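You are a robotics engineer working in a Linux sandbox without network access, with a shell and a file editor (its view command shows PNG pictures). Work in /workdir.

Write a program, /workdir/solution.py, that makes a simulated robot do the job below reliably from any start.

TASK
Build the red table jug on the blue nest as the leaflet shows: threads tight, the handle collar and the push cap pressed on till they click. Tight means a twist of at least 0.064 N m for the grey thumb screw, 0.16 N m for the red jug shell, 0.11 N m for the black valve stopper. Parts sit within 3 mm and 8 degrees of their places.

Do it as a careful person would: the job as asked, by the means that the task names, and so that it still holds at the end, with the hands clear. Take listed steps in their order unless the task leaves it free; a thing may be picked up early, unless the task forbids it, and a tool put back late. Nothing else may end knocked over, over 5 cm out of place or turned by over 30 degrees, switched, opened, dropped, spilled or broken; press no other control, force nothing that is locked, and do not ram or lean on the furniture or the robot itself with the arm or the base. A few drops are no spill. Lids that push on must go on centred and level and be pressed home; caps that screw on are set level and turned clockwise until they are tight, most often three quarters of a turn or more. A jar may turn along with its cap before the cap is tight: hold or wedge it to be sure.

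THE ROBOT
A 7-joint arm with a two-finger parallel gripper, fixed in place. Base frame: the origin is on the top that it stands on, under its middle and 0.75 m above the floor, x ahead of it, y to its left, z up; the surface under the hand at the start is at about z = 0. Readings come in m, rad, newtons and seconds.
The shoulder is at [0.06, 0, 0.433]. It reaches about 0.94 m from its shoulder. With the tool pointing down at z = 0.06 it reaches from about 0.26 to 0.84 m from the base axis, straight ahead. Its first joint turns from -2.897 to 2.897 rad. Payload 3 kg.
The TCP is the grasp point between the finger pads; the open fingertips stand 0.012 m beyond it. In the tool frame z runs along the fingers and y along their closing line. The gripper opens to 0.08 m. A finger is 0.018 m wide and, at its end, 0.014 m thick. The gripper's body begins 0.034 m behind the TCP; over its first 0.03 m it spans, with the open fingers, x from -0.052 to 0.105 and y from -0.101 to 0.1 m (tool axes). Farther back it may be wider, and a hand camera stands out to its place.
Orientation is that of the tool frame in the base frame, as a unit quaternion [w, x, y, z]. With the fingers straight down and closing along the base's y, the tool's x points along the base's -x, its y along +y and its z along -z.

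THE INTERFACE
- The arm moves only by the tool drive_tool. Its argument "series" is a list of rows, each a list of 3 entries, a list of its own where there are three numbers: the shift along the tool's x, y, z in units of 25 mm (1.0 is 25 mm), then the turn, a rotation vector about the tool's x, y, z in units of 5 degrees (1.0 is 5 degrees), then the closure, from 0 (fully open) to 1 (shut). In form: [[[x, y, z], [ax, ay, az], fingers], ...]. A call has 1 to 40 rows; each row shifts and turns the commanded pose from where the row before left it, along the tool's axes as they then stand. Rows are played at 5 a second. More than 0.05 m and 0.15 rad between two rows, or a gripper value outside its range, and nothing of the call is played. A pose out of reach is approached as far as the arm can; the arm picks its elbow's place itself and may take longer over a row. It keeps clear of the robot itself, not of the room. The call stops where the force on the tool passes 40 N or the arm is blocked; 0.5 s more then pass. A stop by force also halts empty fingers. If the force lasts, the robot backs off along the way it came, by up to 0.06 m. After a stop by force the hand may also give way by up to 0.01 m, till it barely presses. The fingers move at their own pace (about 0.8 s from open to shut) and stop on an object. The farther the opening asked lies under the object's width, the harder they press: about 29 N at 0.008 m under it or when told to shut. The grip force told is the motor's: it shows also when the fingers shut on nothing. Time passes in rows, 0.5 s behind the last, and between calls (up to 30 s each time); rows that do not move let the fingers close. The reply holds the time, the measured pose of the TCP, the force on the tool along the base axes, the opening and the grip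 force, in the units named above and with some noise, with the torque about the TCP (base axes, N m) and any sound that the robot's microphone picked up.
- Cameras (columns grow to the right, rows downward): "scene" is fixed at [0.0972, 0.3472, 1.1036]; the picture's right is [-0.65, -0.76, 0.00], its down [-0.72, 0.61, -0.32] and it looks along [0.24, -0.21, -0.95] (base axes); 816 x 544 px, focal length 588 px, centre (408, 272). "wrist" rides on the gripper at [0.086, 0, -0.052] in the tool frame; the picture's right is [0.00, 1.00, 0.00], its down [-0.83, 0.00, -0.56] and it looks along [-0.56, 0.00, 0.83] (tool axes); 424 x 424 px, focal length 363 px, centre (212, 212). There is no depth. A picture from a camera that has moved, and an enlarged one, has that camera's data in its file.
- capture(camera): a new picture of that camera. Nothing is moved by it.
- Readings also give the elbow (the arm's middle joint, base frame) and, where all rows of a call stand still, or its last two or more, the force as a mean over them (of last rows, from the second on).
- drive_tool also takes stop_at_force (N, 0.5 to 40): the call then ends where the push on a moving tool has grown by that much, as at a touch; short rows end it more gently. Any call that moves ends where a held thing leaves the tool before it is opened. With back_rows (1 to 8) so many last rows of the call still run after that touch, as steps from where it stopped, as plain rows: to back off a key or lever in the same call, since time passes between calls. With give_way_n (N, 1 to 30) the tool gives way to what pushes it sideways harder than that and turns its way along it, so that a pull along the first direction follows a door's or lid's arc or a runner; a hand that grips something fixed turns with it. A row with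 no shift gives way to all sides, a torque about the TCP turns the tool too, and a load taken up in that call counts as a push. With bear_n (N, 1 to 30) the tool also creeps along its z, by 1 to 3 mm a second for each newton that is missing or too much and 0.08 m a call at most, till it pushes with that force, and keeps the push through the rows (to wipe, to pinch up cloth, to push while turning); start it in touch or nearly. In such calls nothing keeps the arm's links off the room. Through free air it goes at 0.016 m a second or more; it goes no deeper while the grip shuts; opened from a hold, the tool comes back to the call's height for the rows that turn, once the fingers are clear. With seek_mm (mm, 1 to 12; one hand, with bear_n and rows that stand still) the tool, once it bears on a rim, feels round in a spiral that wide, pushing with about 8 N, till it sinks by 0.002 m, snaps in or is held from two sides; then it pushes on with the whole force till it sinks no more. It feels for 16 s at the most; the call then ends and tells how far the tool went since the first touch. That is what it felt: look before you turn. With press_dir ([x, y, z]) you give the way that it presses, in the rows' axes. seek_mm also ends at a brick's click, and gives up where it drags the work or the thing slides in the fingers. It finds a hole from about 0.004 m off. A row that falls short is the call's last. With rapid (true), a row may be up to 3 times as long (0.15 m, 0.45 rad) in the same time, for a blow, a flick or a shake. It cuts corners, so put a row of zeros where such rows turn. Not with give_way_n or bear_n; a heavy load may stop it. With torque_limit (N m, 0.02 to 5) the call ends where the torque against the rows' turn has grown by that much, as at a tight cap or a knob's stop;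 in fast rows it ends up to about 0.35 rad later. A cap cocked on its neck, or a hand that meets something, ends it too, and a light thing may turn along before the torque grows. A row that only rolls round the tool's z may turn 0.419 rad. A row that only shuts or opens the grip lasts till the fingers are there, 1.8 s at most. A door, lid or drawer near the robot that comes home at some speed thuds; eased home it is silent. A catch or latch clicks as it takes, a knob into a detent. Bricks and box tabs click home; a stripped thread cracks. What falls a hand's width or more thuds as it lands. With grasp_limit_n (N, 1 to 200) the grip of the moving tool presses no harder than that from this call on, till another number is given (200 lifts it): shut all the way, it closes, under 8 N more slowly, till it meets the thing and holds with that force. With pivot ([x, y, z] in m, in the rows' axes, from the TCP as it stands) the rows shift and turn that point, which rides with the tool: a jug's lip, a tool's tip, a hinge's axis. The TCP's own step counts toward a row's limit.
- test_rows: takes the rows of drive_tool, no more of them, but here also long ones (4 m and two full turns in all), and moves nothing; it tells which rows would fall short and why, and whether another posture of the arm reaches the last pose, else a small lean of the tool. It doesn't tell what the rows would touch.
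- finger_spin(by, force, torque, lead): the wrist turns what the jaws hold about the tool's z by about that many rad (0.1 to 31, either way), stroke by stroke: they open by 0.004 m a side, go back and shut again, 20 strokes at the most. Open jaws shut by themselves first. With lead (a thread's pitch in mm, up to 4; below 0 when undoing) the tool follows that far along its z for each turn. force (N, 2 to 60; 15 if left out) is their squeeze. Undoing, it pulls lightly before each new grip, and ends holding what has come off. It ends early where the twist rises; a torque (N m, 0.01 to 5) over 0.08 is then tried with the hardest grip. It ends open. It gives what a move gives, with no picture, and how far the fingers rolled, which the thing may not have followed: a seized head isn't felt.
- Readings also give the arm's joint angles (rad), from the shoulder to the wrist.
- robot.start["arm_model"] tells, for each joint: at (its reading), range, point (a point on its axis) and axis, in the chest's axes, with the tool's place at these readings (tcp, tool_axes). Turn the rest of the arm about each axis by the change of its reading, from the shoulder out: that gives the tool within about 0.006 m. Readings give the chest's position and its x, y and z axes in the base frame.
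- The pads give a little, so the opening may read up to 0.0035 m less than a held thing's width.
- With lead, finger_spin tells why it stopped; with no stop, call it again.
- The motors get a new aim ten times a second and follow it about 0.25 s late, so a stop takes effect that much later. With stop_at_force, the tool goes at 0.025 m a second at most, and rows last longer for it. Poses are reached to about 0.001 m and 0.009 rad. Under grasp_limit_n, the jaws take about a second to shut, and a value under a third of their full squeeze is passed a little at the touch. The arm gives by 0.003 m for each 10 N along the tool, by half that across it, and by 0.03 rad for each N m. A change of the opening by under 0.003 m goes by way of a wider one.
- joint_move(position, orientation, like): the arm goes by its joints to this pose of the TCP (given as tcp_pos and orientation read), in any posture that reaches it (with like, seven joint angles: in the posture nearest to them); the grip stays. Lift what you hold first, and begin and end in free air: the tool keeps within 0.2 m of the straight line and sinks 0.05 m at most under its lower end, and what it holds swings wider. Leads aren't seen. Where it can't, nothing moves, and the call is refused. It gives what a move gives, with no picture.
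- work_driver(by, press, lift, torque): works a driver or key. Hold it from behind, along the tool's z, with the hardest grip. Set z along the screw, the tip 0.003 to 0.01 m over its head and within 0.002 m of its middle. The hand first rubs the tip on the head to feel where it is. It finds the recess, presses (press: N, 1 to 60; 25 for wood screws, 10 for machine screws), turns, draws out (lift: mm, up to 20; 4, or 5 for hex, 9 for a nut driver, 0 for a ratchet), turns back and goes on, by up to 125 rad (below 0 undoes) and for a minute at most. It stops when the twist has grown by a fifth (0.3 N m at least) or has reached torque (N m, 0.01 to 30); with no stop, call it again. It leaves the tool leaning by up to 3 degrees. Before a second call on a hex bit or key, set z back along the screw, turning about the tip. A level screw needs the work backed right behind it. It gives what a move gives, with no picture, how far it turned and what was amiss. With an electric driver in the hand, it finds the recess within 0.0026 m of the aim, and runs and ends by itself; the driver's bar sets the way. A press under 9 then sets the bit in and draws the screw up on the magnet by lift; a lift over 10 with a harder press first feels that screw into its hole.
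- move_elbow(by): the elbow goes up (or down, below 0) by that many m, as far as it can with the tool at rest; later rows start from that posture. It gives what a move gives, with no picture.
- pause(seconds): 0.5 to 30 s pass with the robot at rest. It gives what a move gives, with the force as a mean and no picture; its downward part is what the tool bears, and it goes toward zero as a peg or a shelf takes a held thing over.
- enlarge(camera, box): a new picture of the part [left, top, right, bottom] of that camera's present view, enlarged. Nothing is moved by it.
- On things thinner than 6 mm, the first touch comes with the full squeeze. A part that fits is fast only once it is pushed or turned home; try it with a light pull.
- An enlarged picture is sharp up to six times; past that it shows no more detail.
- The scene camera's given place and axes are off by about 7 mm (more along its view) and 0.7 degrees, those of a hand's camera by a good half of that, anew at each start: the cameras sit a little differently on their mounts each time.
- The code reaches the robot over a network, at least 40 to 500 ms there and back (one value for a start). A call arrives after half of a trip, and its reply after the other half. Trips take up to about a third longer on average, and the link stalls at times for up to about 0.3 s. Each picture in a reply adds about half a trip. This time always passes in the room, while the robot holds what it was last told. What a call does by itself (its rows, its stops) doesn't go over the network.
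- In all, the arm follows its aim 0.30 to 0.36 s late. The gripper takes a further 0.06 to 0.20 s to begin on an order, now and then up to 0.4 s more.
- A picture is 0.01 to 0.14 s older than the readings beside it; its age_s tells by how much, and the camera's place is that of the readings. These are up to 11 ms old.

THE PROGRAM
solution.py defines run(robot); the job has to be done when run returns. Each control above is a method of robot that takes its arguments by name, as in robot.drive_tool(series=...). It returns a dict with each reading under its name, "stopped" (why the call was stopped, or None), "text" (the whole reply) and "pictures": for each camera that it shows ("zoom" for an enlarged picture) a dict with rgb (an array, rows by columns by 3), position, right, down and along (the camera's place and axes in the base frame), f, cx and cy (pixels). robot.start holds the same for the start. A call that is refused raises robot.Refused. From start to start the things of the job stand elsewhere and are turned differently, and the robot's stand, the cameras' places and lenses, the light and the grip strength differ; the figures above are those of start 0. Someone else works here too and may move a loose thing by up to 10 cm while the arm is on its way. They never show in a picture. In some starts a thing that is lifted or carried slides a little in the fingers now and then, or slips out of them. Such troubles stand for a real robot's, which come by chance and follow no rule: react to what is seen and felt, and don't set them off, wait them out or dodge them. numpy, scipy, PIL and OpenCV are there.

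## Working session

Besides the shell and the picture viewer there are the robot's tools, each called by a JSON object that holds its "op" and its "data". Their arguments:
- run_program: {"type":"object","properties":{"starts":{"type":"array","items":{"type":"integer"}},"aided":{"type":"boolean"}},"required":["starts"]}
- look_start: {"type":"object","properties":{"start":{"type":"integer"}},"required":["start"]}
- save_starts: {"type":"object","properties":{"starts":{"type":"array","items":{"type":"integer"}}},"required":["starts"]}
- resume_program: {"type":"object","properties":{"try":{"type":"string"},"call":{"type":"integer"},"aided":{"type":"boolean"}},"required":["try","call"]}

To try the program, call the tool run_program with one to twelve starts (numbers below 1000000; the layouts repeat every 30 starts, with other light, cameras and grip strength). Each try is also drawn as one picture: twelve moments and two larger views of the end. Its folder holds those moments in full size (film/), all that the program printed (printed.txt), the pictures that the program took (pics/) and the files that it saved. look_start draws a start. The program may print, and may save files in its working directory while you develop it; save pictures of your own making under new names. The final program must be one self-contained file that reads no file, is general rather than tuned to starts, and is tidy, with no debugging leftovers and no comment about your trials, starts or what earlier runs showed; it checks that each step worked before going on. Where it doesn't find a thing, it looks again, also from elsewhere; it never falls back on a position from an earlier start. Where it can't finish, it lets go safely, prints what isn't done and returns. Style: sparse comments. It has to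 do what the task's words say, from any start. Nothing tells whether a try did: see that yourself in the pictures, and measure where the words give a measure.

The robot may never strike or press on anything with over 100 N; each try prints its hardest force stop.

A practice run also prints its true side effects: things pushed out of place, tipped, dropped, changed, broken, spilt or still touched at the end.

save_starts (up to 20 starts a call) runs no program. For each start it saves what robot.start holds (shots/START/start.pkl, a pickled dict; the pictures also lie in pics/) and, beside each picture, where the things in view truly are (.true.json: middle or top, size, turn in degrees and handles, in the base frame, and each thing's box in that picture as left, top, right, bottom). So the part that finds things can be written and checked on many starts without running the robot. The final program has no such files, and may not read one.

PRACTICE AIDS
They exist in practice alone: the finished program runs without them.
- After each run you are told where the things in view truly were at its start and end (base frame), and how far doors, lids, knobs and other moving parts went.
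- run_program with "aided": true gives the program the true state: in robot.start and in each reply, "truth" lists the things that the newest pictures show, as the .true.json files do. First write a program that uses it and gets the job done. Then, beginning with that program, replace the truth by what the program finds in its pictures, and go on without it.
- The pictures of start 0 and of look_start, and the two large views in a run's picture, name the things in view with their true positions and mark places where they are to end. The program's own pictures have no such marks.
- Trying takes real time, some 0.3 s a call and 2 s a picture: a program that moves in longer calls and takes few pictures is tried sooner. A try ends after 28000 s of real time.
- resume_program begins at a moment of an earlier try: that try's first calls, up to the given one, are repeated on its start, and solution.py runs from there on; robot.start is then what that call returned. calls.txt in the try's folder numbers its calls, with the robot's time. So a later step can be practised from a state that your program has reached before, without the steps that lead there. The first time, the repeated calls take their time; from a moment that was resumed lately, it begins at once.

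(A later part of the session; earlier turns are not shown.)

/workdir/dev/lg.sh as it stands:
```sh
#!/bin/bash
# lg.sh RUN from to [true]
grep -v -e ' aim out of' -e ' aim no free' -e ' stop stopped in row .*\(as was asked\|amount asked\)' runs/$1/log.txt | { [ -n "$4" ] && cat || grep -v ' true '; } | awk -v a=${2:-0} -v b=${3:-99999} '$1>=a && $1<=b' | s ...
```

```bash
cd /workdir; cat dev/spy.py; cat solution.py; cat src/a_core.py
```

```text
import sys,pickle,time,traceback,os,resource
sys.path.insert(0,'/workdir/dev')
import numpy as np
np.set_printoptions(precision=2,suppress=True,linewidth=200)
def fmt(x):
    if isinstance(x,(float,np.floating)): return f'{x:.2f}'
    if isinstance(x,(list,tuple)): return '['+' '.join(fmt(y) for y in x)+']'
    return str(x)
class Spy:
    """Logs calls, stops and (when aided) the truth about the part in hand; the program itself never sees any of it."""
    def __init__(s,robot,jug):
        s.r=robot; s.log=[]; s.t0=time.time(); s.last=robot.start; s.n=0; s.f=open('log.txt','w',buffering=1); s.b=None; s.jug=jug; s.events=[]; s.limit=2300; s.nd=0; s.most=9
        jug.LOG[0]=s.say
    def dump(s,tag,*extra):
        if tag=='route':
            if s.b.moving is None or 'aim' in [f.name for f in traceback.extract_stack()]: return
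            s.nd+=1
            if s.nd>6: return
        b=s.b; T={(k if isinstance(k,str) else 'T:'+k.name):(v[0] if k in('walls','clutter','tall','camera') else None,v[1]) for k,v in b.room.things.items()}
        pickle.dump(dict(things=T,floor=b.room.floor,pose=b.arm.pose,joints=b.arm.joints,width=b.arm.width,load=b.mover.load,nest=b.survey.nest,low=b.survey.low,high=b.survey.high,extra=extra,tint=b.eyes.tint),open(f'dump_{tag}_{s.n}.pkl','wb'))
    def say(s,*a):
        if a[0]=='DUMP': return s.dump(*a[1:])
        line=' '.join(fmt(x) for x in a); s.f.write(f"{s.last['time']:.0f} #{s.n} {line}\n")
        if a[0] in('TROUBLE','TROUBLE again','SLID','REFUSED') or (a[0]=='HEARD' and a[1]!='snap'): s.events.append(f"{s.last['time']:.0f}:{line.replace('TROUBLE ','')[:48]}")
    def __getattr__(s,n):
        v=getattr(s.r,n)
        if n in('capture','enlarge'):
            def f(**k):
                r=v(**k); s.n+=1; T=r.pop('truth',None); p=s.b and s.b.moving
                s.log.append(dict(n=s.n,cam=k['camera'],kind=n,truth=T,time=s.last['time'],width=s.last['grip_width'],tcp=s.last['tcp_pos'],quat=s.last['orientation'],part=p and p.name,cor=s.b and (s.b.eyes.correction.p,s.b.eyes.correction.R)))
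                for t in T or ():
                    if p and t['name'].endswith(p.name): s.say('   true',np.array(t['centre'])*1000,t['yaw'],t['tilt'],np.array(t['foot_top_z'])*1000,'tcp',np.array(s.last['tcp_pos'])*1000)
                return r
            return f
        if n in('drive_tool','joint_move','pause'):
            def f(**k):
                try: s.last=v(**k)
                except s.r.Refused as e: s.n+=1; s.say('REFUSED',n,e,s.last['joint angles'],k if n=='joint_move' else ''); raise
                s.n+=1; r=s.last; r.pop('truth',None)
                if r['time']>s.limit or sum('SLID' not in e and 'HEARD' not in e for e in s.events)>s.most: raise RuntimeError('dev limit')
                if r['stopped']: s.say('   stop',r['stopped'][:110],r['wrist_force'])
                if r.get('heard'): s.say('HEARD',r['heard'])
                for key in r:
                    if 'short' in key or 'fell' in key: s.say('   ',key,r[key])
                if 'short' in r['text']: s.say('   short',[l for l in r['text'].split('\n') if 'short' in l][0][:200])
                return r
            return f
        return v
def go(robot,jug,body=None):
    s=Spy(robot,jug); init=jug.Builder.__init__
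    def hook(self,r): init(self,r); s.b=self
    jug.Builder.__init__=hook
    try: (body or jug.run)(s)
    except Exception: s.say(traceback.format_exc()); print(traceback.format_exc()[-500:])
    finally:
        pickle.dump(s.log,open('log.pkl','wb'))
        print(f"sim {s.last['time']:.0f} real {time.time()-s.t0:.0f} cpu {time.process_time():.0f} mem {resource.getrusage(0).ru_maxrss//1000}",s.events[:6])
import sys; sys.path.insert(0,'/workdir/dev')
import spy, jug
def run(robot): spy.go(robot,jug)
"""Builds the table jug on its nest, following the leaflet."""
import collections
import contextlib
import heapq
import itertools
import re
from dataclasses import dataclass, replace
from functools import cache, cached_property

import cv2
import numpy as np
from scipy import ndimage, optimize, spatial
from scipy.spatial.transform import Rotation

MM = 0.001
UP = np.array([0.0, 0.0, 1.0])
TAU = 2 * np.pi


LOG = [print]  #D
def log(*a): LOG[0](*a)  #D
class Trouble(Exception):
    """A step didn't work."""


class NoWay(Trouble):
    """There is no room for a move."""


class Gone(Trouble):
    """A part isn't where it was."""


class Lost(Trouble):
    """A part is nowhere to be seen."""


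# ---------------------------------------------------------------- geometry

def turn(vector):
    return cv2.Rodrigues(np.asarray(vector, float))[0]


def turn_of(matrix):
    return Rotation.from_matrix(matrix).as_rotvec()


def yawed(angle):
    return turn(UP * angle)


def unit(v):
    return v / np.maximum(np.linalg.norm(v, axis=-1, keepdims=True), 1e-12)


def wrap(angle, period=TAU):
    return (angle + period / 2) % period - period / 2


def heading(v):
    return np.arctan2(v[1], v[0])


def spoke(angle):
    return np.stack([np.cos(angle), np.sin(angle), np.zeros_like(angle)], -1)


def pointing(yaw, lean=0.0):
    """Tool axes: fingers down, the camera looking toward yaw, leant about the closing line."""
    return yawed(yaw) @ np.diag([-1.0, 1.0, -1.0]) @ turn([0, lean, 0])


class Pose:
    def __init__(self, p=(0, 0, 0), R=None):
        self.p = np.array(p, float)
        self.R = np.eye(3) if R is None else np.array(R, float)

    def __matmul__(self, other):
        if isinstance(other, Pose):
            return Pose(self.p + self.R @ other.p, self.R @ other.R)
        return np.asarray(other, float) @ self.R.T + self.p

    def inverse(self):
        return Pose(-self.R.T @ self.p, self.R.T)

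    def shifted(self, by):
        return Pose(self.p + by, self.R)

    def raised(self, by):
        return self.shifted(UP * by)

    def backed(self, by):
        return self.shifted(-self.R[:, 2] * by)

    def toward(self, other, share):
        return Pose(self.p + share * (other.p - self.p), self.R @ turn(share * turn_of(self.R.T @ other.R)))

    def gap(self, other):
        return np.linalg.norm(self.p - other.p), np.linalg.norm(turn_of(self.R.T @ other.R))

    @property
    def tilt(self):
        return np.arccos(np.clip(self.R[2, 2], -1, 1))


def turned(pose, count):
    """The pose at so many headings."""
    return [Pose(pose.p, yawed(k * TAU / count) @ pose.R) for k in range(count)]


# ---------------------------------------------------------------- the arm

CAMERA_LEAN = np.arctan2(0.5617, 0.8273)
MOUNT = Pose([0.0863, 0, -0.0525], turn([0, -CAMERA_LEAN, 0]) @ turn([0, 0, np.pi / 2]))


def rolls(angles, axis):
    return Rotation.from_rotvec(np.outer(angles, np.eye(3)[axis])).as_matrix()


class Kinematics:
    def __init__(self, start):
        model, chest = start["arm_model"], np.array(start["chest position"])
        self.low, self.high = np.array(model["range"]).T
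        self.points, self.axes = np.array(model["point"]) + chest, unit(np.array(model["axis"]))
        self.tool = Pose(np.array(model["tcp"]) + chest, np.array(model["tool_axes"]).T)
        self.tool, self.points, self.axes = self.forward(-np.array(model["at"]))
        self.shoulder = self.points[0]
        self.twists = (0.002 * np.sinh(np.linspace(-7.3, 7.3, 141)) + [[0], [np.pi]]).ravel()

    def forward(self, q):
        """The tool's pose, and a point and the axis of each joint."""
        R, p = np.eye(3), np.zeros(3)
        points, axes = np.empty((7, 3)), np.empty((7, 3))
        for i, (point, axis) in enumerate(zip(self.points, self.axes)):
            points[i], axes[i] = R @ point + p, R @ axis
            R = R @ turn(axis * q[i])
            p = points[i] - R @ point
        return Pose(p, R) @ self.tool, points, axes

    def roomy(self, goal, slack=0.1):
        """Whether the elbow keeps this far from its stop, whichever way the wrist is swung."""
        upper, fore = self.points[3] - self.shoulder, self.points[5] - self.points[3]
        shoulder, wrist = goal.inverse() @ self.shoulder, self.points[5] - self.tool.p
        nearest = np.hypot(np.hypot(*shoulder[:2]) - wrist[0], shoulder[2] - wrist[2])
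        return nearest > np.linalg.norm(upper + turn([0, self.high[3] - slack, 0]) @ fore)

    def postures(self, goal):
        """Joint angles that reach the goal, for angles of the last joint round those that keep the arm in one plane."""
        upper, fore = self.points[3] - self.shoulder, self.points[5] - self.points[3]
        twists = (self.twists - heading(goal.inverse() @ self.shoulder) - self.low[6]) % TAU + self.low[6]
        hand = goal.R @ rolls(-twists, 2)
        reach = goal.p + hand @ (self.points[5] - self.tool.p) - self.shoulder
        cosine = ((reach ** 2).sum(1) - upper @ upper - fore @ fore) / (2 * np.linalg.norm(upper) * np.linalg.norm(fore))
        bend = np.arccos(np.clip(cosine, -1, 1)) + np.arctan2(*upper[::2]) - np.arctan2(*fore[::2])
        elbow = rolls(bend, 1)
        span, line, hinge = unit(upper + elbow @ fore), unit(reach), hand[:, :, 1]
        across, lean = np.cross([0, 1, 0], span), (line * hinge).sum(1)
        first = hinge - lean[:, None] * line
        swivel = -(elbow[:, :, 2] * span).sum(1) * lean / ((elbow[:, :, 2] * across).sum(1) * np.linalg.norm(first, axis=1) + 1e-9)
        found = []
        for side in (-1, 1):
            out = unit(swivel[:, None] * first + side * np.sqrt(np.maximum(1 - swivel ** 2, 0))[:, None] * np.cross(line, first))
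            arm = np.stack([out, np.cross(line, out), line], -1) @ np.stack([across, np.cross(span, across), span], 1)
            wrist = (arm @ elbow).transpose(0, 2, 1) @ hand
            for sign in (-1, 1):
                found.append(np.stack([np.arctan2(sign * arm[:, 1, 2], sign * arm[:, 0, 2]), sign * np.arccos(np.clip(arm[:, 2, 2], -1, 1)),
                                       np.arctan2(sign * arm[:, 2, 1], -sign * arm[:, 2, 0]), bend,
                                       np.arctan2(-wrist[:, 0, 1], wrist[:, 1, 1]),
                                       np.arctan2(-wrist[:, 2, 0], wrist[:, 2, 2]), twists], 1))
        q = np.array(found)[:, (cosine < 0.985) & (np.abs(swivel) < 1)].reshape(-1, 7)
        # With the upper arm upright, the first joint can do the third one's turning.
        even = np.abs(q[:, 1] * np.sin(q[:, 2])) < 0.006
        q[even, :3] = np.c_[q[:, 0] + q[:, 2], q[:, 1] * np.cos(q[:, 2]), np.zeros(len(q))][even]
        return q

    def strain(self, q):
        """How awkward a posture is. A flipped wrist, or an elbow that swings out behind, won't do."""
        slack = np.minimum(q - self.low, self.high - q)
        return (q[..., 2] ** 2 + 0.1 * q[..., 4] ** 2 + (np.maximum(0.3 - slack, 0) ** 2).sum(-1) * 6
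                + np.where((slack.min(-1) < 0.07) | (np.abs(q[..., 4]) > 2) | (q[..., 1] < -0.82), np.inf, 0))

    def solve(self, goal, near=0.0, pull=0.0):
        """The easiest joint angles for the goal, drawn toward those given, or None."""
        options = self.postures(goal) if self.roomy(goal) else np.zeros((0, 7))
        strains = self.strain(options)
        if (strains < 1.3).any():
            return options[np.argmin(np.where(strains < 1.3, strains + pull * ((options - near) ** 2).sum(1), np.inf))]
        return None


class Arm:
    def __init__(self, robot):
        self.robot = robot
        self.kinematics = Kinematics(robot.start)
        self.bias = np.zeros(3)
        self.closure = 0.0
        self.sounds = []
        self.note(robot.start)

    def note(self, reply):
        w, x, y, z = reply["orientation"]
        self.reply = reply
        self.pose = Pose(np.array(reply["tcp_pos"]) - self.bias, Rotation.from_quat([x, y, z, w]).as_matrix())
        self.joints = np.array(reply["joint angles"])
        self.width = reply["grip_width"]
        self.force = np.array(reply.get("mean force", reply["wrist_force"]))
        self.sounds += re.findall(r"\w+", str(reply.get("heard") or ""))
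        return reply

    @property
    def latched(self):
        """Whether something has been heard to click on, and not to come off since."""
        return [sound for sound in ["pop", *self.sounds] if sound in ("snap", "click", "pop")][-1] != "pop"

    def drive(self, rows, **options):
        for first in range(0, len(rows), 40):
            reply = self.note(self.robot.drive_tool(series=rows[first:first + 40], **options))
            if reply["stopped"]:
                break
        return reply

    def row(self, shift=(0, 0, 0), spin=(0, 0, 0)):
        return [(np.array(shift) / 0.025).tolist(), (np.degrees(spin) / 5).tolist(), self.closure]

    def rows(self, start, goal, step):
        length, angle = start.gap(goal)
        count = max(1, int(np.ceil(max(length / step, angle / min(0.14, 6 * step)))))
        spin = turn_of(start.R.T @ goal.R) / count
        return [self.row(start.toward(goal, i / count).R.T @ (goal.p - start.p) / count, spin) for i in range(count)]

    def glide(self, *goals, step=0.03, **options):
        legs = zip((self.pose,) + goals, goals)
        return self.drive([row for start, goal in legs for row in self.rows(start, goal, step)], **options)

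    def settle(self, goal, within=0.4 * MM):
        for _ in range(4):
            length, angle = self.pose.gap(goal)
            if length < within and angle < 0.006:
                break
            self.glide(goal)

    def jump(self, goal, joints):
        x, y, z, w = Rotation.from_matrix(goal.R).as_quat().tolist()
        return self.note(self.robot.joint_move(position=(goal.p + self.bias).tolist(), orientation=[w, x, y, z],
                                               like=joints.tolist()))

    def open_to(self, width):
        self.closure = float(np.clip(1 - width / 0.08, 0, 1))
        return self.drive([self.row()])

    def grip(self, force=200):
        self.closure = 1.0
        return self.drive([self.row()] * 2, grasp_limit_n=force)

    def rest(self, seconds=0.5):
        return self.note(self.robot.pause(seconds=seconds))
```

```bash
cd /workdir; cat src/i_grasp.py; cat src/f_eyes.py
```

```text
# ---------------------------------------------------------------- choosing a hold

@dataclass
class Hold:
    """The tool's pose in a part's frame, the spot that is pinched, its width, the room left beside it,
    and how far the closing fingers sweep the part along to their middle."""
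    tool: Pose
    spot: np.ndarray
    width: float
    gap: float = 6 * MM
    sweep: float = 0.0

    @property
    def opening(self):
        return min(self.width + 2 * (self.gap + abs(self.sweep)), 0.08)

    @property
    def stance(self):
        """The tool's pose before the fingers close."""
        return self.tool @ Pose([0, self.sweep, 0])

    @property
    def kind(self):
        """What the hold has in common with those turned about the part's axis."""
        return tuple(np.round([*self.tool.R[2], *(self.tool.inverse() @ self.spot), self.spot[2]], 4))


@dataclass
class Stroke:
    """A clockwise turn of the hand about the upright through a point, from a first pose."""
    axis: np.ndarray
    tool: Pose
    angle: float

    def step(self, angle):
        """The shift and the turn, in the tool's axes, that go on by an angle."""
        step = self.tool.inverse() @ Pose(self.axis, yawed(-angle)) @ self.tool.shifted(-self.axis)
        return step.p, turn_of(step.R)

    def done(self, pose):
        return (heading(self.tool.R[:, 1]) - heading(pose.R[:, 1]) + 1) % TAU - 1


@cache
def pinch_table(part, fineness):
    """Every way to pinch the part: tool axes, TCP, spot, width, cost and sweep."""
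    leans = rolls(np.arange(32 * fineness) * TAU / (32 * fineness), 1)
    turns = np.vstack([pointing(yaw) @ leans for yaw in np.arange(36 * fineness) * TAU / (36 * fineness)])
    rows = []
    for frame, width, depth, cost in part.pinches:
        for aside, beyond, extra in ((0, depth, 0), (5 * MM, 9 * MM, 0.25), (-5 * MM, 9 * MM, 0.25), (0, 8.9 * MM, 0.15)):
            for side in (0, -1, 1) if part in SQUAT else (0,):
                axes, each = frame.R @ turns, np.ones(len(turns))
                rows.append((axes, frame.p - axes @ [aside, 0, beyond], np.outer(each, frame.p), each * width,
                             each * (cost + extra + 1.2 * abs(side)), each * side * (0.04 - width / 2 - 4 * MM)))
    return joined(rows)


def slant_of(axes):
    return np.arccos(np.clip(-axes[..., 2, 2], -1, 1))


def crowding(clearance):
    """The cost of passing things this closely."""
    return np.interp(clearance, np.array([1.5, 3, 6, 14]) * MM, (1.5, 0.7, 0.3, 0)) if clearance > 1.5 * MM else np.inf


class Planner:
    BACK, LIFT = 50 * MM, 22 * MM

    def __init__(self, mover):
        self.mover, self.room = mover, mover.room
        self.shunned, self.fineness = [], 1
        self.extremes = hand(0.06)[spatial.ConvexHull(hand(0.06)).vertices]

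    def candidates(self, part, pose, end, steepest):
        """Holds that keep the palm clear and leave the hand no more slanted than that at the end, by rising cost."""
        axes, points, spots, widths, costs, sweeps = pinch_table(part, self.fineness)
        turns = pose.R @ axes
        slants, last, stances = slant_of(turns), slant_of(end.R @ axes), pose @ points + sweeps[:, None] * turns[..., 1]
        costs = costs + 0.6 * slants + 0.8 * last + 1.5 * np.abs(turns[:, 2, 1])
        for failed in self.shunned:
            costs += np.interp((turns * failed).sum((1, 2)), (2.3, 2.9), (0, 1.2))
        usable = np.flatnonzero((slants < 1.35) & (last < steepest) & ((sweeps == 0) | (pose.p[2] == 0 and pose.tilt < 0.01)))
        usable = usable[stances[usable, 2] + (turns[usable, 2] @ self.extremes.T).min(1) > self.room.floor + MM]
        corners = self.extremes[self.extremes[:, 2] < -0.036]
        for batch in np.array_split(usable[np.argsort(costs[usable])], len(usable) // 300 + 1) if len(usable) else ():
            clearance = self.room.distance(stances[batch, None] + corners @ turns[batch].transpose(0, 2, 1), (part,), 2 * MM)
            for i in batch[clearance.min(1) > 1.5 * MM]:
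                yield costs[i], Hold(Pose(points[i], axes[i]), spots[i], widths[i], 4 * MM, sweeps[i])

    def picks(self, part, pose, end, steepest, wanted):
        """The wanted holds that the hand can take, by rising cost."""
        waiting = []
        for i, (cost, hold) in zip(range(2000), self.candidates(part, pose, end, steepest)):
            while waiting and waiting[0][0] <= cost + 0.1:
                yield heapq.heappop(waiting)[::2]
            if wanted(hold) and self.mover.kinematics.roomy(pose @ hold.stance):
                holds = [hold] if hold.sweep else [replace(hold, gap=gap) for gap in (6 * MM, 3 * MM)]
                extra, hold = min((self.squeeze(part, pose, hold) for hold in holds), key=lambda pair: pair[0])
                joints = self.reach(pose @ hold.stance) if extra < np.inf else None
                if joints is not None:
                    heapq.heappush(waiting, (cost + extra + self.mover.kinematics.strain(joints), i, hold))
        while waiting:
            yield heapq.heappop(waiting)[::2]

    def squeeze(self, part, pose, hold):
        """The cost of the narrows that the open hand passes on its way to the hold."""
        way = spread([hold.stance.backed(share * self.BACK) for share in (0, 0.3, 0.6, 1)], hand(hold.opening))
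        if part.shape.distance(way[:3]).min() < 1.6 * MM:
            return np.inf, hold
        way = np.r_[pose @ way, pose.raised(self.LIFT) @ way[:1]]
        return crowding(self.room.distance(way, (part,)).min()) + 0.35 * (hold.gap < 4 * MM), hold

    def reach(self, tool):
        """Joint angles for the pose from which the hand advances to this one."""
        joints = self.mover.posture(tool)
        return None if joints is None else self.mover.onward(tool.backed(self.BACK), joints)

    def landing(self, part, hold, targets, height):
        """The cost of the best target for a part held so that comes down from a height, the target, and the joint angles above it."""
        mover, opened, options = self.mover, hand(hold.width + 7 * MM), [(np.inf, -1, None, None)]
        for i, target in enumerate(targets):
            tool = target @ hold.tool
            if all(mover.kinematics.roomy(tool.raised(rise)) for rise in np.linspace(0, max(height + 12 * MM, 35 * MM), 4)):
                way = spread([tool.raised(2.5 * MM), tool.raised(20 * MM), tool.backed(15 * MM), tool.backed(40 * MM)], opened)
                clearance = self.room.clearance(way, (part,))
                cost = crowding(clearance[0]) + crowding(clearance[1:].min())
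                joints = mover.posture(tool) if cost < min(options)[0] else None
                over = None if joints is None else mover.onward(tool.raised(height + 12 * MM), joints)
                if over is not None:
                    cost += mover.kinematics.strain(np.array([joints, over])).max() + 0.02 * np.abs(over - mover.arm.joints).sum()
                    options.append((cost, i, target, over))
        cost, _, target, joints = min(options)
        return cost, target, joints

    def plan(self, part, pose, targets, steepest):
        """A hold that serves both to pick the part up and to set it down at one of the targets, or None."""
        height = part.entry + 4 * MM if targets[0].p[2] > 0.1 or part is SHELL else 16 * MM
        tries, patience = collections.Counter(), 2 if part.shape.round and len(targets) > 4 else 36
        least, chosen = np.inf, None

        def wanted(hold):
            return tries[hold.kind] < patience

        for cost, hold in self.picks(part, pose, targets[0], steepest, wanted):
            if cost + 0.5 > least or tries.total() > (120 if chosen is None else 40):
                break
            if wanted(hold):
                tries[hold.kind] += 1
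                cost += self.landing(part, hold, targets, height)[0]
                if cost < least:
                    least, chosen = cost, hold
        return chosen

    def stroke(self, part):
        """The widest free stroke for screwing the part down, or None. The hand leans only if it must."""
        spot = self.room.pose(part) @ (UP * part.spot) * [1, 1, 0] + UP * (part.seat + part.spot)
        jug, step = [thing for thing in STEPS if self.room.in_jug(thing)], 0.07
        outline, found = np.vstack([hand(part.width + 9 * MM), PALM + 7 * MM * UP]), Stroke(spot, None, 0.5)
        for lean in (0, 0.25, 0.4, 0.55):
            aside = 5 * MM * (lean > 0)
            depth = 12 * MM - (12 * MM - part.depth - (9 * MM - aside) * np.sin(lean)) / np.cos(lean)
            poses = [Pose(spot, pointing(heading(spot) + angle, lean)) @ Pose([aside, 0, -depth]) for angle in np.arange(3.15, -1.6, -step)]
            free = self.room.distance(spread(poses, outline), jug).min(1) > 7 * MM
            for i in np.flatnonzero(free):
                joints = self.mover.posture(poses[i])
                free[i] = joints is not None and abs(joints[2]) < 0.5 and self.mover.kinematics.roomy(poses[i].raised(0.035))
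            for run, in ndimage.find_objects(ndimage.label(free)[0]):
                angle = min((run.stop - run.start - 3) * step, 4.3)
                if angle > found.angle:
                    found = Stroke(spot, poses[run.start], angle)
            if found.angle > 1.3:
                break
        return found if found.tool else None

    def poke(self, part):
        """The tool's pose with the fingertips on the middle of the part's top."""
        top = self.room.pose(part) @ (UP * part.top)
        for lean, swing in itertools.product((0, 0.2, 0.35, 0.5), (0, 0.5, -0.5, 1, -1, 1.5, 2, 2.5)):
            tool = Pose(top, pointing(heading(top) + swing, lean)) @ Pose([7 * MM * (lean > 0), 0, -12 * MM])
            if (self.room.distance(tool @ hand(part.width), (part,)).min() > 5 * MM
                    and self.mover.posture(tool) is not None and self.mover.posture(tool.raised(0.03)) is not None):
                return tool
        raise NoWay(f"no room to press the {part.name}")
# ---------------------------------------------------------------- looking

def grid(centre, half, cell, height):
    steps = np.arange(-round(half / cell), round(half / cell) + 1) * cell
    x, y = np.meshgrid(centre[0] + steps, centre[1] + steps, indexing="ij")
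    return np.stack([x, y, np.full_like(x, height)], -1)


def disc(outer, cell, inner=-1.0):
    radii = np.linalg.norm(grid((0, 0), outer, cell, 0), axis=-1)
    kernel = ((radii <= outer) & (radii > inner)).astype(np.float32)
    return kernel / kernel.sum()


def smeared(image, kernel):
    return cv2.filter2D(image.astype(np.float32), -1, kernel, borderType=cv2.BORDER_CONSTANT)


def peak(scores):
    return np.unravel_index(np.argmax(scores), scores.shape)


class Eyes:
    def __init__(self, mover):
        self.mover, self.arm, self.robot = mover, mover.arm, mover.arm.robot
        self.lens = View(self.robot.start["pictures"]["wrist"])
        self.correction, self.tint = Pose(), None

    def scene(self):
        return View(self.robot.capture(camera="scene")["pictures"]["scene"])

    def shoot(self, point=None, size=None):
        """A picture from the hand, enlarged to a field of this size round the point."""
        camera, limit = self.arm.pose @ MOUNT @ self.correction, self.lens.size.min()
        half = np.inf if size is None else self.lens.focal * size / 2 / np.linalg.norm(point - camera.p)
        if half < 0.45 * limit:
            middle = np.clip(self.lens.project(point, camera), half, limit - half)
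            picture = self.robot.enlarge(camera="wrist", box=np.r_[middle - half, middle + half].tolist())["pictures"]["zoom"]
        else:
            picture = self.robot.capture(camera="wrist")["pictures"]["wrist"]
        view = View(picture, self.correction, self.arm.width)
        view.hand = self.arm.pose.shifted(self.arm.bias)
        if self.tint is not None:
            view.balance[:2] = self.tint
        return view

    def orbit(self, point, distance, sides, size=None, skip=()):
        """Pictures of the point from these sides, counted from the way that the arm reaches out."""
        views = []
        for i, side in enumerate(sides[::1 if self.arm.joints[6] > -0.8 else -1]):
            if self.aim(point, distance, heading(point) + side, 0.35 * (i % 2), 0.8, skip):
                views.append(self.shoot(point, size))
        return views

    def aim(self, point, distance, yaw=None, lean=0.0, stray=np.pi, skip=()):
        """Moves the camera to see the point, from as near the given side and slant as is free."""
        mover, present = self.mover, heading(-self.arm.pose.R[:, 0])
        wishes = [(abs(swing) * (0.3 if yaw is None else 1) + 2 * abs(slant - lean) + 5 * extra, swing, slant, extra)
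                  for swing in np.arange(-7, 9) * TAU / 16 if abs(swing) <= stray
                  for slant in lean + np.array([0, -0.2, 0.2, -0.4, 0.4, -0.6]) if -0.45 < slant < 0.65
                  for extra in (0, 0.06, 0.14)]
        outline, tries = mover.outline(), 0
        for _, swing, slant, extra in sorted(wishes):
            axes = pointing((present if yaw is None else yaw) + swing, slant)
            pose = Pose(point - axes @ (MOUNT @ [0, 0, distance + extra]), axes)
            sight = np.linspace(pose @ MOUNT.p, point + 0.03 * unit(pose @ MOUNT.p - point), 40)
            free = mover.room.clearance(pose @ outline) > 20 * MM and mover.room.distance(sight, skip).min() > 0
            joints = mover.posture(pose) if free and tries < 8 else None
            if joints is not None:
                tries += 1
                with contextlib.suppress(NoWay):
                    mover.travel(pose, joints, thorough=tries in (3, 8))
                    return True
        return False


# ---------------------------------------------------------------- the nest and the camera's mount

def spot_nest(views):
    """The likeliest place of the nest, and how much of it looks blue."""
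    cell = 5 * MM
    points = grid((0.3, 0), 0.7, cell, 12 * MM)
    points[np.linalg.norm(points, axis=-1) > 0.8] = 0
    blue = np.max([view.plan("blue", points)[0] for view in views], 0)
    scores = smeared(blue, disc(0.065, cell)) - smeared(blue, disc(0.14, cell, 0.1))
    return points[peak(scores)] * [1, 1, 0], scores.max()


def match_nest(views, near):
    """The nest's pose in each view, at the heading that suits them all, and how well it matches."""
    points, field = grid(near, 0.135, 1.5 * MM, 14 * MM), grid((0, 0), 0.09, 1.5 * MM, 16.3 * MM)
    plans = [view.plan("blue", points)[0].astype(np.float32) for view in views]
    found = []
    for yaw in np.radians(np.arange(0, 90, 2)):
        local = field @ yawed(yaw)
        square = np.abs(local[..., :2]).max(-1)
        others = (np.linalg.norm(local[..., None, :] - BOLTS, axis=-1).min(-1) < 4.5 * MM, square < 10 * MM,
                  np.abs(square - 0.074) < 7 * MM)
        plate = (square < 63 * MM) & ~others[0] & ~others[1]
        pattern = plate / plate.sum() - sum(weight * area / area.sum() for weight, area in zip((0.25, 0.25, 0.5), others))
        tables = [cv2.matchTemplate(plan, pattern.astype(np.float32), cv2.TM_CCORR) for plan in plans]
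        found.append([(Pose(points[60:, 60:][peak(table)] * [1, 1, 0], yawed(yaw)), table.max()) for table in tables])
    return max(found, key=lambda matches: sum(score for _, score in matches))


def calibrate(views, nest, correction, matches=()):
    """Finds the nest's pose and the camera's true seat on the hand together."""
    def place(values, view):
        return (Pose(nest.p + values[:3], nest.R @ yawed(values[3])),
                view.given @ correction @ Pose(values[4:7], turn(values[7:])))

    def misses(values):
        rows = [values / prior]
        for view, match in matches:
            pose, camera = place(values, view)
            match = match @ Pose(R=yawed(np.pi / 2 * np.round(heading(match.R.T @ nest.R[:, 0]) / (np.pi / 2))))
            rows.append((view.project(pose @ BOLTS, camera) - view.project(match @ BOLTS)).ravel())
        return np.concatenate(rows)

    prior = np.array([0.01, 0.01, 0.1 * MM, 0.03] + [0.005] * 3 + [0.01] * 3)
    rough = optimize.least_squares(misses, np.zeros(10), loss="soft_l1", x_scale=prior).x
    values, score = fit(views, NEST, lambda v, view: place(rough + v, view), prior, 3 * MM, rounds=3)
    pose, camera = place(rough + values, views[0])
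    return Pose(pose.p * [1, 1, 0], pose.R), views[0].given.inverse() @ camera, score


def reading_bias(views):
    """How far the arm's readings lie beside the places that its camera is told."""
    gaps = np.concatenate([view.hand.p - view.given @ MOUNT.inverse().p for view in views])
    terms = np.vstack([np.c_[np.eye(3)[:, :2], view.hand.R] for view in views])
    return np.r_[optimize.least_squares(lambda x: (terms @ x - gaps / MM), np.zeros(5), loss="soft_l1", f_scale=0.2).x[:2] * MM, 0]
```

```bash
cd /workdir; W=200 dev/lg.sh 027_start125 1130 1260 true | head -40; echo; W=200 dev/lg.sh 027_start127 500 520 true; W=200 dev/lg.sh 027_start127 1075 1095 true; grep -h -B3 -A2 'passed\|40 N' runs/027_start146/log.txt | cut -c1-220 | head -20; for s in 120 125 127 128 130 137 138 143 146 148 149; do echo == $s; grep -h -e ' tight ' -e ' slack ' -e 'HEARD' runs/027_start$s/log.txt | sed -e 's/  */ /g' | awk '{ if ($3=="HEARD") print $1,$3,$4; else {n=NF; printf "%s %s %s n=%d ...", $1,$3,$4,n-5; for(i=n-5;i<=n;i++) printf " %s",$i; print ""} }' | tr '\n' '|'; echo; done
```

```text
1130 #749 true [349. 58. 139.] -136.00 0 [83. 195.] tcp [340.9 56. 297.1]
1130 #749 inspect handle collar [335.45 47.65 155.86] top [335.69 47.04 190.66] [0.19 -2.14 3.14] [0.55 0.46 0.54 0.42]
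1130 #749 ===== valve stopper
1130 #749 move valve stopper insert slant 0.39 0.39 spot [0. 0. 18.] 6.00 0.00
1140 #753 true [222. -128. 14.] 174.00 0 [0. 28.] tcp [237.7 -143.8 73.3]
1140 #753 sight valve stopper [0.52 -0.01 -0. ] [222.75 -127.2 -0. ] 0.65 0.00
1142 #755 true [222. -128. 14.] 174.00 0 [0. 28.] tcp [232.4 -137.4 45. ]
1142 #755 sight valve stopper [0.57 -0.01 -0. ] [222.79 -127.19 -0. ] 0.61 0.00
1150 #762 true [223. -128. 14.] 175.00 0 [0. 28.] tcp [224.9 -129.8 26.7]
1150 #762 grip valve stopper [-0.2 0.23 -0. ] -0.00 0.58 0.59 47.40 at [222.87 -127.12 -0. ]
1152 #764 true [222. -129. 36.] 175.00 0 [21. 50.] tcp [224.1 -130.9 48.2]
1152 #764 held valve stopper [-0.11 -0.06 0.11] 0.05 0.85 0.85 47.40 at [222.2 -128.35 21.42]
1159 #768 true [337. 46. 212.] -122.00 8 [193. 231.] tcp [338.3 46.7 235.3]
1159 #768 held valve stopper [-2.45 0.1 6.41] -6.28 0.46 0.31 45.70 at [335.83 46.82 208.52]
1159 #768 SLID valve stopper [-2.45 0.1 6.41] -6.28
1165 #772 TROUBLE Gone the valve stopper isn't in the fingers
1190 #788 hunt valve stopper 0.48 [135.41 43.93 0. ]
1199 #794 examine valve stopper 0.30 [-0.05 -0.01 1. ] 0.27
1199 #794 accept valve stopper 0.30 [154.97 21.82 1.83] [-0.05 -0.01 1. ]
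1199 #794 hunt valve stopper 0.46 [140.64 53.21 0. ]
1199 #794 hunt valve stopper 0.45 [369.13 34.92 0. ]
1214 #803 examine valve stopper 0.43 [0.01 -0.08 1. ] 0.35
1214 #803 accept valve stopper 0.43 [361.4 36.39 1.95] [0.01 -0.08 1. ]

500 #290 true [434. 627. 10.] 161.00 0 [0. 19.] tcp [432.5 628.8 66.5]
500 #290 sight cushion [0.13 -0.47 0. ] [434.08 627.73 0. ] 0.79 0.00
503 #292 true [434. 627. 10.] 161.00 0 [0. 19.] tcp [433.6 626.6 40.5]
503 #292 sight cushion [0.2 -0.51 0. ] [434.15 627.7 0. ] 0.76 0.00
512 #299 true [434. 627. 10.] 161.00 0 [0. 19.] tcp [433.6 626.9 17.5]
512 #299 grip cushion [-0.47 0.34 -0. ] -0.00 0.80 0.85 55.90 at [433.94 627.74 -0. ]
514 #300 stop stopped in row 2: the held thing left the tool [0.90 0.20 -0.30]
514 #300 TROUBLE Trouble stopped on the way: stopped in row 2: the held thing left the tool
1075 #640 true [363. 382. 23.] -173.00 0 [0. 45.] tcp [363.7 380.5 99. ]
1075 #640 sight tea strainer [0.31 0.62 0. ] [363.39 383.48 0. ] 0.60 0.00
1078 #642 true [363. 382. 23.] -173.00 0 [0. 45.] tcp [362.6 383.3 71.2]
1078 #642 sight tea strainer [0.25 0.47 -0. ] [363.33 383.33 -0. ] 0.53 0.00
1087 #649 true [363. 382. 23.] -173.00 0 [0. 45.] tcp [363. 383.2 49. ]
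1087 #649 grip tea strainer [-0.25 0.19 -0. ] 0.00 0.54 0.55 35.10 at [363.11 383.41 -0. ]
1090 #650 stop stopped in row 2: the held thing left the tool [0.30 0.80 -0.90]
1090 #650 TROUBLE Trouble stopped on the way: stopped in row 2: the held thing left the tool
453 #232 inspect thumb screw [ 369.8  -256.1    30.24] top [ 369.79 -256.08   55.54] [0.9  4.94 0.06] [0.57 0.51]
453 #232 arc 4.30 0.00
488 #247 stroke 0.00 4.34 4.30 [ 369.97 -256.78   53.9 ] [2.4 0.6 2.5] [0.00 -0.21 0.00] False
489 #248    stop stopped in row 1: the force on the tool passed its limit at 40 N (the readings are from after the stop); the c [-0.30 -1.20 0.40]
509 #255 stroke 4.34 4.34 4.30 [ 369.37 -256.48   51.9 ] [0.5 0.5 2.3] [0.04 0.03 -0.02] False
537 #265    stop stopped in row 12: the torque grew by the amount asked; the commanded pose is now the measured one [-0.30 0.20 1.40]
== 120
334 tight 12.60 n=4 ... 12.60 [0. 0.04 0.11 0.37] -0.01|772 tight 9.29 n=17 ... 0.21 0.24 0.19 0.24 0.25] -0.00|1118 HEARD snap|1288 tight 6.17 n=19 ... 0.14 0.16 0.14 0.14 0.17] -0.00|1396 HEARD snap|
== 125
436 tight 12.60 n=13 ... 0.12 0.11 0.11 0.12 0.08] 0.00|904 tight 9.29 n=15 ... 0.2 0.23 0.24 0.23 0.25] 0.01|1118 HEARD snap|
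== 127
478 tight 12.64 n=12 ... 0.12 0.12 0.11 0.2 ] -0.01|993 tight 9.30 n=17 ... 0.2 0.21 0.23 0.24 0.26] -0.01|1306 HEARD snap|1506 tight 6.16 n=19 ... 0.15 0.15 0.16 0.16 0.17] 0.00|1636 HEARD snap|
== 128
380 tight 12.59 n=2 ... #218 tight 12.59 [0. 0.33] 0.01|822 tight 9.31 n=17 ... 0.23 0.24 0.25 0.24 0.25] 0.01|1164 HEARD snap|1354 tight 6.21 n=21 ... 0.15 0.14 0.14 0.15 0.19] 0.01|1460 HEARD snap|
== 130
372 tight 12.64 n=13 ... 0.11 0.13 0.12 0.11 0.24] -0.00|701 tight 9.32 n=16 ... 0.21 0.21 0.22 0.24 0.26] -0.01|
== 137
552 tight 12.72 n=6 ... 0.04 0.06 0.04 0.12 0.22] 0.01|937 tight 9.28 n=16 ... 0.21 0.24 0.23 0.23 0.26] 0.00|
== 138
428 tight 12.66 n=12 ... 0.11 0.11 0.11 0.1 0.31] 0.00|887 tight 9.28 n=15 ... 0.22 0.22 0.23 0.24 0.25] -0.02|1145 HEARD snap|1326 tight 6.11 n=13 ... 0.13 0.13 0.12 0.15 0.17] -0.01|1453 HEARD snap|
== 143
375 tight 12.61 n=3 ... tight 12.61 [0. 0.08 0.17] -0.01|757 tight 9.31 n=15 ... 0.18 0.22 0.21 0.22 0.25] 0.01|1082 HEARD snap|1247 tight 6.16 n=20 ... 0.12 0.14 0.16 0.16 0.19] 0.00|1344 HEARD snap|
== 146
582 tight 12.63 n=10 ... 0.11 0.09 0.11 0.12 0.34] -0.00|1101 tight 9.32 n=19 ... 0.22 0.23 0.25 0.25 0.26] 0.01|1349 HEARD snap|1558 tight 6.14 n=16 ... 0.14 0.12 0.15 0.15 0.16] -0.00|1743 HEARD snap|
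== 148
481 tight 12.61 n=2 ... #268 tight 12.61 [0. 0.27] -0.01|884 tight 9.26 n=16 ... 0.22 0.22 0.21 0.25 0.25] 0.00|1033 HEARD snap|1224 tight 6.12 n=16 ... 0.14 0.14 0.16 0.14 0.18] -0.00|1319 HEARD snap|
== 149
371 tight 12.58 n=7 ... 0.11 0.13 0.13 0.13 0.14] -0.04|752 tight 9.33 n=17 ... 0.24 0.21 0.25 0.25 0.28] -0.01|941 HEARD snap|1106 tight 6.15 n=16 ... 0.14 0.13 0.11 0.12 0.16] 0.01|1276 HEARD snap|
```

```bash
cd /workdir; cat src/h_survey.py
```

```text
# ---------------------------------------------------------------- the bench

class Ground:
    """Where the views show the bare mat, on a plan round the nest."""

    def __init__(self, views, frame, cell, room):
        self.frame, self.cell, self.points = frame, cell, grid((0, 0), 0.81, cell, 0)
        self.mat, self.count, total = np.zeros((3, *self.points.shape[:2]), np.float32)
        for view in views:
            covered = np.zeros_like(view.clear)
            for name, (shape, pose) in room.things.items():
                if isinstance(name, Thing) or name in ("stand", "nest", "leaflet"):
                    cv2.fillConvexPoly(covered, cv2.convexHull(np.rint(view.project(pose @ shape.skin)).astype(np.int32)), 1)
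            pixels = view.project(frame @ self.points)
            seen = view.shows(pixels) & (sample(cv2.dilate(covered, np.ones((9, 9))), pixels) == 0)
            fit = view.colour("mat", pixels) * seen
            self.mat, self.count, total = np.maximum(self.mat, fit), self.count + seen, total + fit
        self.share = total / np.maximum(self.count, 1)

    def leaflet(self):
        """The pose of the middle of the leaflet's front edge, and how well its outline matches."""
        taken, field = np.where(self.count > 0, 1 - self.mat, 0.5), grid((0, 0), 0.26, self.cell, 0)
        finds = []
        for yaw in (np.arange(4)[:, None] * TAU / 4 + np.radians(np.arange(-6, 7, 1.5))).ravel():
            x, y, _ = np.moveaxis(field @ yawed(yaw), -1, 0)
            inside, around = (np.abs(x) < 0.21) & (y > 0) & (y < 0.12), (np.abs(x) < 0.24) & (y > -0.03) & (y < 0.06)
            around &= ~inside
            scores = smeared(taken, (inside / inside.sum() - around / around.sum()).astype(np.float32))
            x, y, _ = np.moveaxis(self.points @ yawed(yaw), -1, 0)
            scores[(y < 0.1) | (y > 0.45) | (np.abs(x) > 0.3)] = 0
            finds.append(Find(scores.max(), self.frame @ Pose(self.points[peak(scores)], yawed(yaw))))
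        return best(finds)

    def squares(self, half):
        """The places that look most like a square plate of this size."""
        reach = np.abs(grid((0, 0), half + 0.015, self.cell, 0)).max(-1)
        inside, around = reach < half, reach > half + self.cell
        taken = np.where(self.count > 0, 1 - self.mat, 0.4)
        scores = smeared(taken, (inside / inside.sum() - around / around.sum()).astype(np.float32))
        tops = (scores == ndimage.maximum_filter(scores, len(reach))) & (scores > 0.3)
        return leading([Find(score, self.frame @ Pose(point)) for score, point in zip(scores[tops], self.points[tops])], 4)

    def edge(self, axis, side):
        """Where the mat ends to one side of the nest, or else as far as it was seen."""
        places = side * np.moveaxis(self.points[..., axis], axis, 0)[::side, 0]
        seen = np.moveaxis((self.count > 0) & (np.abs(self.points[..., 1 - axis]) < 0.56), axis, 0)[::side]
        share = np.moveaxis(self.share, axis, 0)[::side]
        span = round(0.018 / self.cell)
        both = seen[:-span] & seen[span:]
        drops = ((share[:-span] - share[span:]) * both).sum(1) / np.maximum(both.sum(1), 0.15 / self.cell)
        drops = ndimage.uniform_filter1d(drops, span) * (places[:-span] > 0.28)
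        if drops.max() > 0.2:
            return side * (places[drops.argmax()] + span * self.cell / 2)
        return side * places[(share * seen).sum(1) > 0.05 / self.cell].max()


class Survey:
    """Finds the nest, the bench's furniture and the parts."""
    SURE = 0.93
    STANDING, ASKEW = np.array([4 * MM, 4 * MM, 0, 0, 0, 0]), np.array([3 * MM] * 3 + [0.07] * 3)

    def __init__(self, eyes):
        self.eyes, self.mover, self.arm, self.room = eyes, eyes.mover, eyes.arm, eyes.mover.room
        self.views = []
        self.nest = self.low = self.high = None

    def look_round(self):
        eyes, room = self.eyes, self.room
        self.find_nest()
        self.calibrate(0.46, np.linspace(-1.8, 3.4, 7))
        self.map_bench()
        self.views += self.sweep(0)
        self.map_bench()
        room.floor = 0.15
        self.calibrate(0.25, (-1.2, 0.9, 3.0))
        self.map_bench()
        if not self.find_standing():
            room.floor = 0.28
            self.mover.rise(0.32)
            self.views += self.sweep(1)
            room.floor = 0.15
            self.find_standing()
        self.find_post()
        for part in STEPS:
            if part not in room.things and part is not COLLAR:
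                self.hunt(part, self.standing(part, self.views, self.places()))
        self.find_collar()
        self.map_clutter()
        room.floor = 0.0

    def find_nest(self):
        """Finds the nest from high above, where nothing stands in the way."""
        arm, eyes = self.arm, self.eyes
        views = [View(arm.robot.start["pictures"][camera]) for camera in ("scene", "wrist")]
        self.room.things["camera"] = Shape(Block((-60, -60, -60), (60, 60, 60), 30)), views[0].camera
        self.mover.rise(0.34)
        self.room.floor = 0.28
        for bearing in (None, 0.0, 0.9, -0.9, 1.7, -1.7):
            if bearing is not None:
                self.mover.travel(Pose(0.38 * spoke(np.array(bearing)) + 0.4 * UP, pointing(bearing, 0.2)))
                views = views[-4:] + [eyes.shoot(), eyes.scene()]
            near, score = spot_nest(views)
            if score > (0.8 if bearing is None else 0.55) and eyes.aim(near, 0.44, heading(near), 0.2):
                (self.nest, score), = match_nest([eyes.shoot()], near)
                log('nest', self.nest.p, score)  #D
                if score > 0.45:
                    return
        raise Trouble("the nest wasn't found")

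    def calibrate(self, distance, sides):
        eyes = self.eyes
        for shift in (0, 0.4, -0.3):
            self.views += eyes.orbit(self.nest.p + 0.012 * UP, distance, np.array(sides) + shift, skip=("nest",))
            eyes.tint = np.median([view.balance[:2] for view in self.views], 0)
            for view in self.views:
                view.balance[:2] = eyes.tint
            views = [view for view in self.views if view.shows(view.project(self.nest @ BOLTS)).all()]
            matches = [(view, pose) for view, (pose, score) in zip(views, match_nest(views, self.nest.p)) if score > 0.4]
            if len(matches) < 3:
                continue
            yaw = heading(self.nest.R[:, 0])
            nest = Pose(self.nest.p, yawed(yaw + wrap(heading(matches[0][1].R[:, 0]) - yaw, TAU / 4)))
            nest, correction, score = calibrate(views, nest, eyes.correction, matches)
            log('cal', len(views), len(matches), nest.p / MM, np.degrees(heading(nest.R[:, 0])), correction.p / MM, np.degrees(turn_of(correction.R)), score, reading_bias(self.views) / MM)  #D
            if score > 0.45:
                self.nest, eyes.correction, self.arm.bias = nest, correction, reading_bias(self.views)
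                self.arm.note(self.arm.reply)
                for view in self.views:
                    view.camera = view.given @ correction
                return
        raise Trouble("the nest couldn't be measured")

    def map_bench(self):
        """The leaflet stands at the back; that tells the nest's right and left, and where to expect walls."""
        things = self.room.things
        things.pop("leaflet", None)
        leaflet = Ground(self.views, self.nest, 6 * MM, self.room).leaflet()
        if leaflet.score < 0.4:
            raise Trouble("the leaflet wasn't found")
        quarters = np.round(heading(self.nest.R.T @ leaflet.pose.R[:, 0]) / (TAU / 4))
        self.nest = self.nest @ Pose(R=yawed(quarters * TAU / 4))
        things["nest"] = NEST, self.nest
        things["leaflet"] = LEAFLET, refit(self.views, SHEET, leaflet.pose, [10 * MM, 8 * MM, 0, 0, 0, 0.03])[0]
        ground = Ground(self.views, self.nest, 4.5 * MM, self.room)
        self.low, self.high = (np.array([ground.edge(axis, side) for axis in (0, 1)]) for side in (-1, 1))
        left, back = self.low[0] / MM + 5, self.high[1] / MM - 5
        things["walls"] = Shape(Block((-1500, back, 0), (1500, 1500, 1500)), Block((-1500, -1500, 0), (left, 1500, 1500))), self.nest
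        log('bench', np.degrees(heading(self.nest.R[:, 0])), leaflet.score, self.nest.inverse() @ leaflet.pose.p / MM, self.low / MM, self.high / MM)  #D

    def sweep(self, phase):
        """Pictures of the whole bench."""
        views = []
        for i, y in enumerate((0.22, 0.02, -0.18)):
            for j, x in enumerate(np.linspace(-0.42, 0.42, 5)[::(-1) ** i]):
                point = self.nest @ [x, y, 0.03]
                if np.linalg.norm(point) > 0.17 and self.eyes.aim(point, 0.45, heading(point) + 0.5 * (-1) ** (i + j + phase) + phase, 0.3):
                    views.append(self.eyes.shoot())
        return views

    def places(self, near=None, half=0.0):
        if near is not None:
            return grid(near, half, 3 * MM, 0)
        x, y = np.meshgrid(*[np.arange(max(a, -0.7), min(b, 0.7), 4 * MM) for a, b in zip(self.low, self.high)], indexing="ij")
        return self.nest @ np.stack([x, y, np.zeros_like(x)], -1)

    def vacant(self, thing, pose):
        """Whether no other known thing stands there."""
        return (all(np.linalg.norm((pose @ thing.shape.core - place @ shape.core)[:2]) > 0.9 * shape.solids[0].radius
                    for shape, place in self.room.near(pose.p * [1, 1, 0], thing, COLLAR))
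                and self.room.distance(pose @ thing.shape.skin, (thing, "clutter", "tall", "nest")).min() > -6 * MM)

    def standing(self, thing, views, places):
        """Likely places where the thing stands upright, the best first."""
        shape, axes = thing.shape, self.nest.R
        spots = [spot for spot in blobs(views, thing, places, True) if self.room.distance(spot[None] + 0.02 * UP, ("clutter", "tall")) > 0]
        finds = [Search(views, thing, spot + shape.core[2] * UP, 0.015).lying(axes) for spot in spots[:9]]
        finds = [find for find in finds if find.score > 0.25 and self.vacant(thing, find.pose)]
        finds = finds[:2] + leading(finds[2:], 2)
        return leading([confirm(views, thing, find, self.STANDING, self.room) for find in finds], 3)

    def spots(self, part, views, places):
        """The places where most of the part's colour lies."""
        return [spot for spot in blobs(views, part, places, False) if self.room.distance(spot[None] + 0.02 * UP, ("clutter", "tall")) > 0
                and self.vacant(part, Pose(spot + 0.5 * UP - part.shape.core))][:3]

    def fallen(self, part, views, spots, rests=None):
        """Likely poses of the part lying in any way near the spots, the best first."""
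        finds = []
        for spot in spots:
            search = Search(views, part, spot + min(part.shape.high[1], part.top / 2) * UP, min(0.5 * part.shape.span, 0.03) + 0.006)
            finds += search.any_way(part.shape.rests if rests is None else rests)
        return leading([confirm(views, part, find, self.ASKEW, self.room) for find in leading(finds, 4)], 3)

    def find_standing(self):
        """Finds the parts that stand upright on the mat; tells whether none is missing."""
        wanted = [part for part in STEPS if part is not COLLAR and part not in self.room.things]
        finds = [(find, part) for part in wanted for find in self.standing(part, self.views, self.places())]
        for find, part in sorted(finds, key=lambda pair: -pair[0].score):
            if find.score > self.SURE and part not in self.room.things and self.vacant(part, find.pose):
                self.accept(part, find)
        return all(part in self.room.things for part in wanted)

    def find_post(self):
        squares = Ground(self.views, self.nest, 3 * MM, self.room).squares(POST.shape.high[0])
        self.accept(POST, best(confirm(self.views, POST, find, self.STANDING, self.room) for find in squares))

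    def find_collar(self):
        if POST in self.room.things:
            hung = self.room.pose(POST).raised(POST.shape.high[2] - COLLAR.shape.solids[0].section[4, 1])
            search = Search(self.views, COLLAR, hung.p, 0.02)
            find = best(search.match(pose, 3 * MM) for pose in turned(hung, 48))
            log('hung', find.score)  #D
            if find.score > 0.3 and self.accept(COLLAR, confirm(self.close_views(COLLAR, find.pose), COLLAR, find, self.ASKEW, self.room)):
                return
        self.hunt(COLLAR, self.fallen(COLLAR, self.views, self.spots(COLLAR, self.views, self.places())))

    def accept(self, thing, find):
        log('accept', thing.name, find.score, find.pose and find.pose.p / MM, find.pose and find.pose.R[2])  #D
        if find.score > self.SURE:
            self.room.put(thing, find.pose)
        return find.score > self.SURE

    def close_views(self, thing, pose):
        return self.eyes.orbit(pose @ thing.shape.core, 0.3, (-1.3, 0.1, 1.5, 2.9), max(0.11, 3.4 * thing.shape.span), (thing, "clutter"))

    def hunt(self, part, finds):
        """Goes to look closely at the likeliest finds; tells whether the part was found."""
        tried = []
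        for find in leading(finds, 5):
            spot = find.pose @ part.shape.core * [1, 1, 0]
            log('hunt', part.name, find.score, spot / MM)  #D
            if all(np.linalg.norm(spot - other) > part.shape.span / 2 for other in tried):
                tried.append(spot)
                if self.accept(part, self.examine(part, self.close_views(part, find.pose), spot)):
                    return True
        return False

    def examine(self, part, views, spot):
        """The best pose for the part in close views of a spot."""
        found = best(self.fallen(part, views, [spot]))
        if part is not COLLAR:
            search = Search(views, part, spot + part.shape.core[2] * UP, 0.02)
            upright = confirm(views, part, search.lying(np.eye(3)), self.STANDING, self.room)
            log('examine', part.name, found.score, found.pose and found.pose.R[2], upright.score)  #D
            if upright.score > max(found.score - 0.1, self.SURE):
                return upright
        if found.score < self.SURE + 0.15:
            sides = [0.0] if part.shape.round else np.arange(8) * TAU / 8
            leaning = [turn([0, tilt, 0]) @ yawed(side) for tilt in (0.65, 1.3, 1.9, 2.5) for side in sides]
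            found = best([found, *self.fallen(part, views, [spot], leaning)])
        return found

    def relocate(self, part, near):
        """Finds a part that was moved or dropped near a point, or else anywhere on the bench."""
        self.room.things.pop(part, None)
        self.mover.rise(0.21)
        self.room.floor = 0.15
        try:
            for attempt in range(3):
                if attempt == 0 and near is not None:
                    views = self.eyes.orbit(near * [1, 1, 0], 0.4, (-1.0, 0.3, 1.6, 2.9), skip=list(self.room.things))
                    places = self.places(near, 0.2)
                else:
                    views, places = self.sweep(attempt), self.places()
                standing = self.standing(part, views, places) if views and part is not COLLAR else []
                if views and self.hunt(part, standing + self.fallen(part, views, self.spots(part, views, places))):
                    return
        finally:
            self.room.floor = 0.0
        raise Lost(f"the {part.name} wasn't found")

    def map_clutter(self):
        """Whatever else covers the mat: small things count as low, large ones as tall."""
        cell = 3 * MM
        ground = Ground(self.views, self.nest, cell, self.room)
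        within = ((ground.points[..., :2] > self.low + 0.012) & (ground.points[..., :2] < self.high + [1, -0.012])).all(-1)
        taken = ndimage.binary_opening((ground.count > 0) & (ground.mat < 0.4) & within, np.ones((3, 3)))
        tall = cv2.morphologyEx(taken.astype(np.uint8), cv2.MORPH_OPEN, np.uint8(disc(0.045, cell) > 0)) > 0
        for name, cells, height in (("clutter", taken & (ground.count > 1), 0.024), ("tall", tall, 0.27)):
            if cells.any():
                self.room.things[name] = Shape(Heap(cells, cell, height)), self.nest
        self.ground = ground  #D
```

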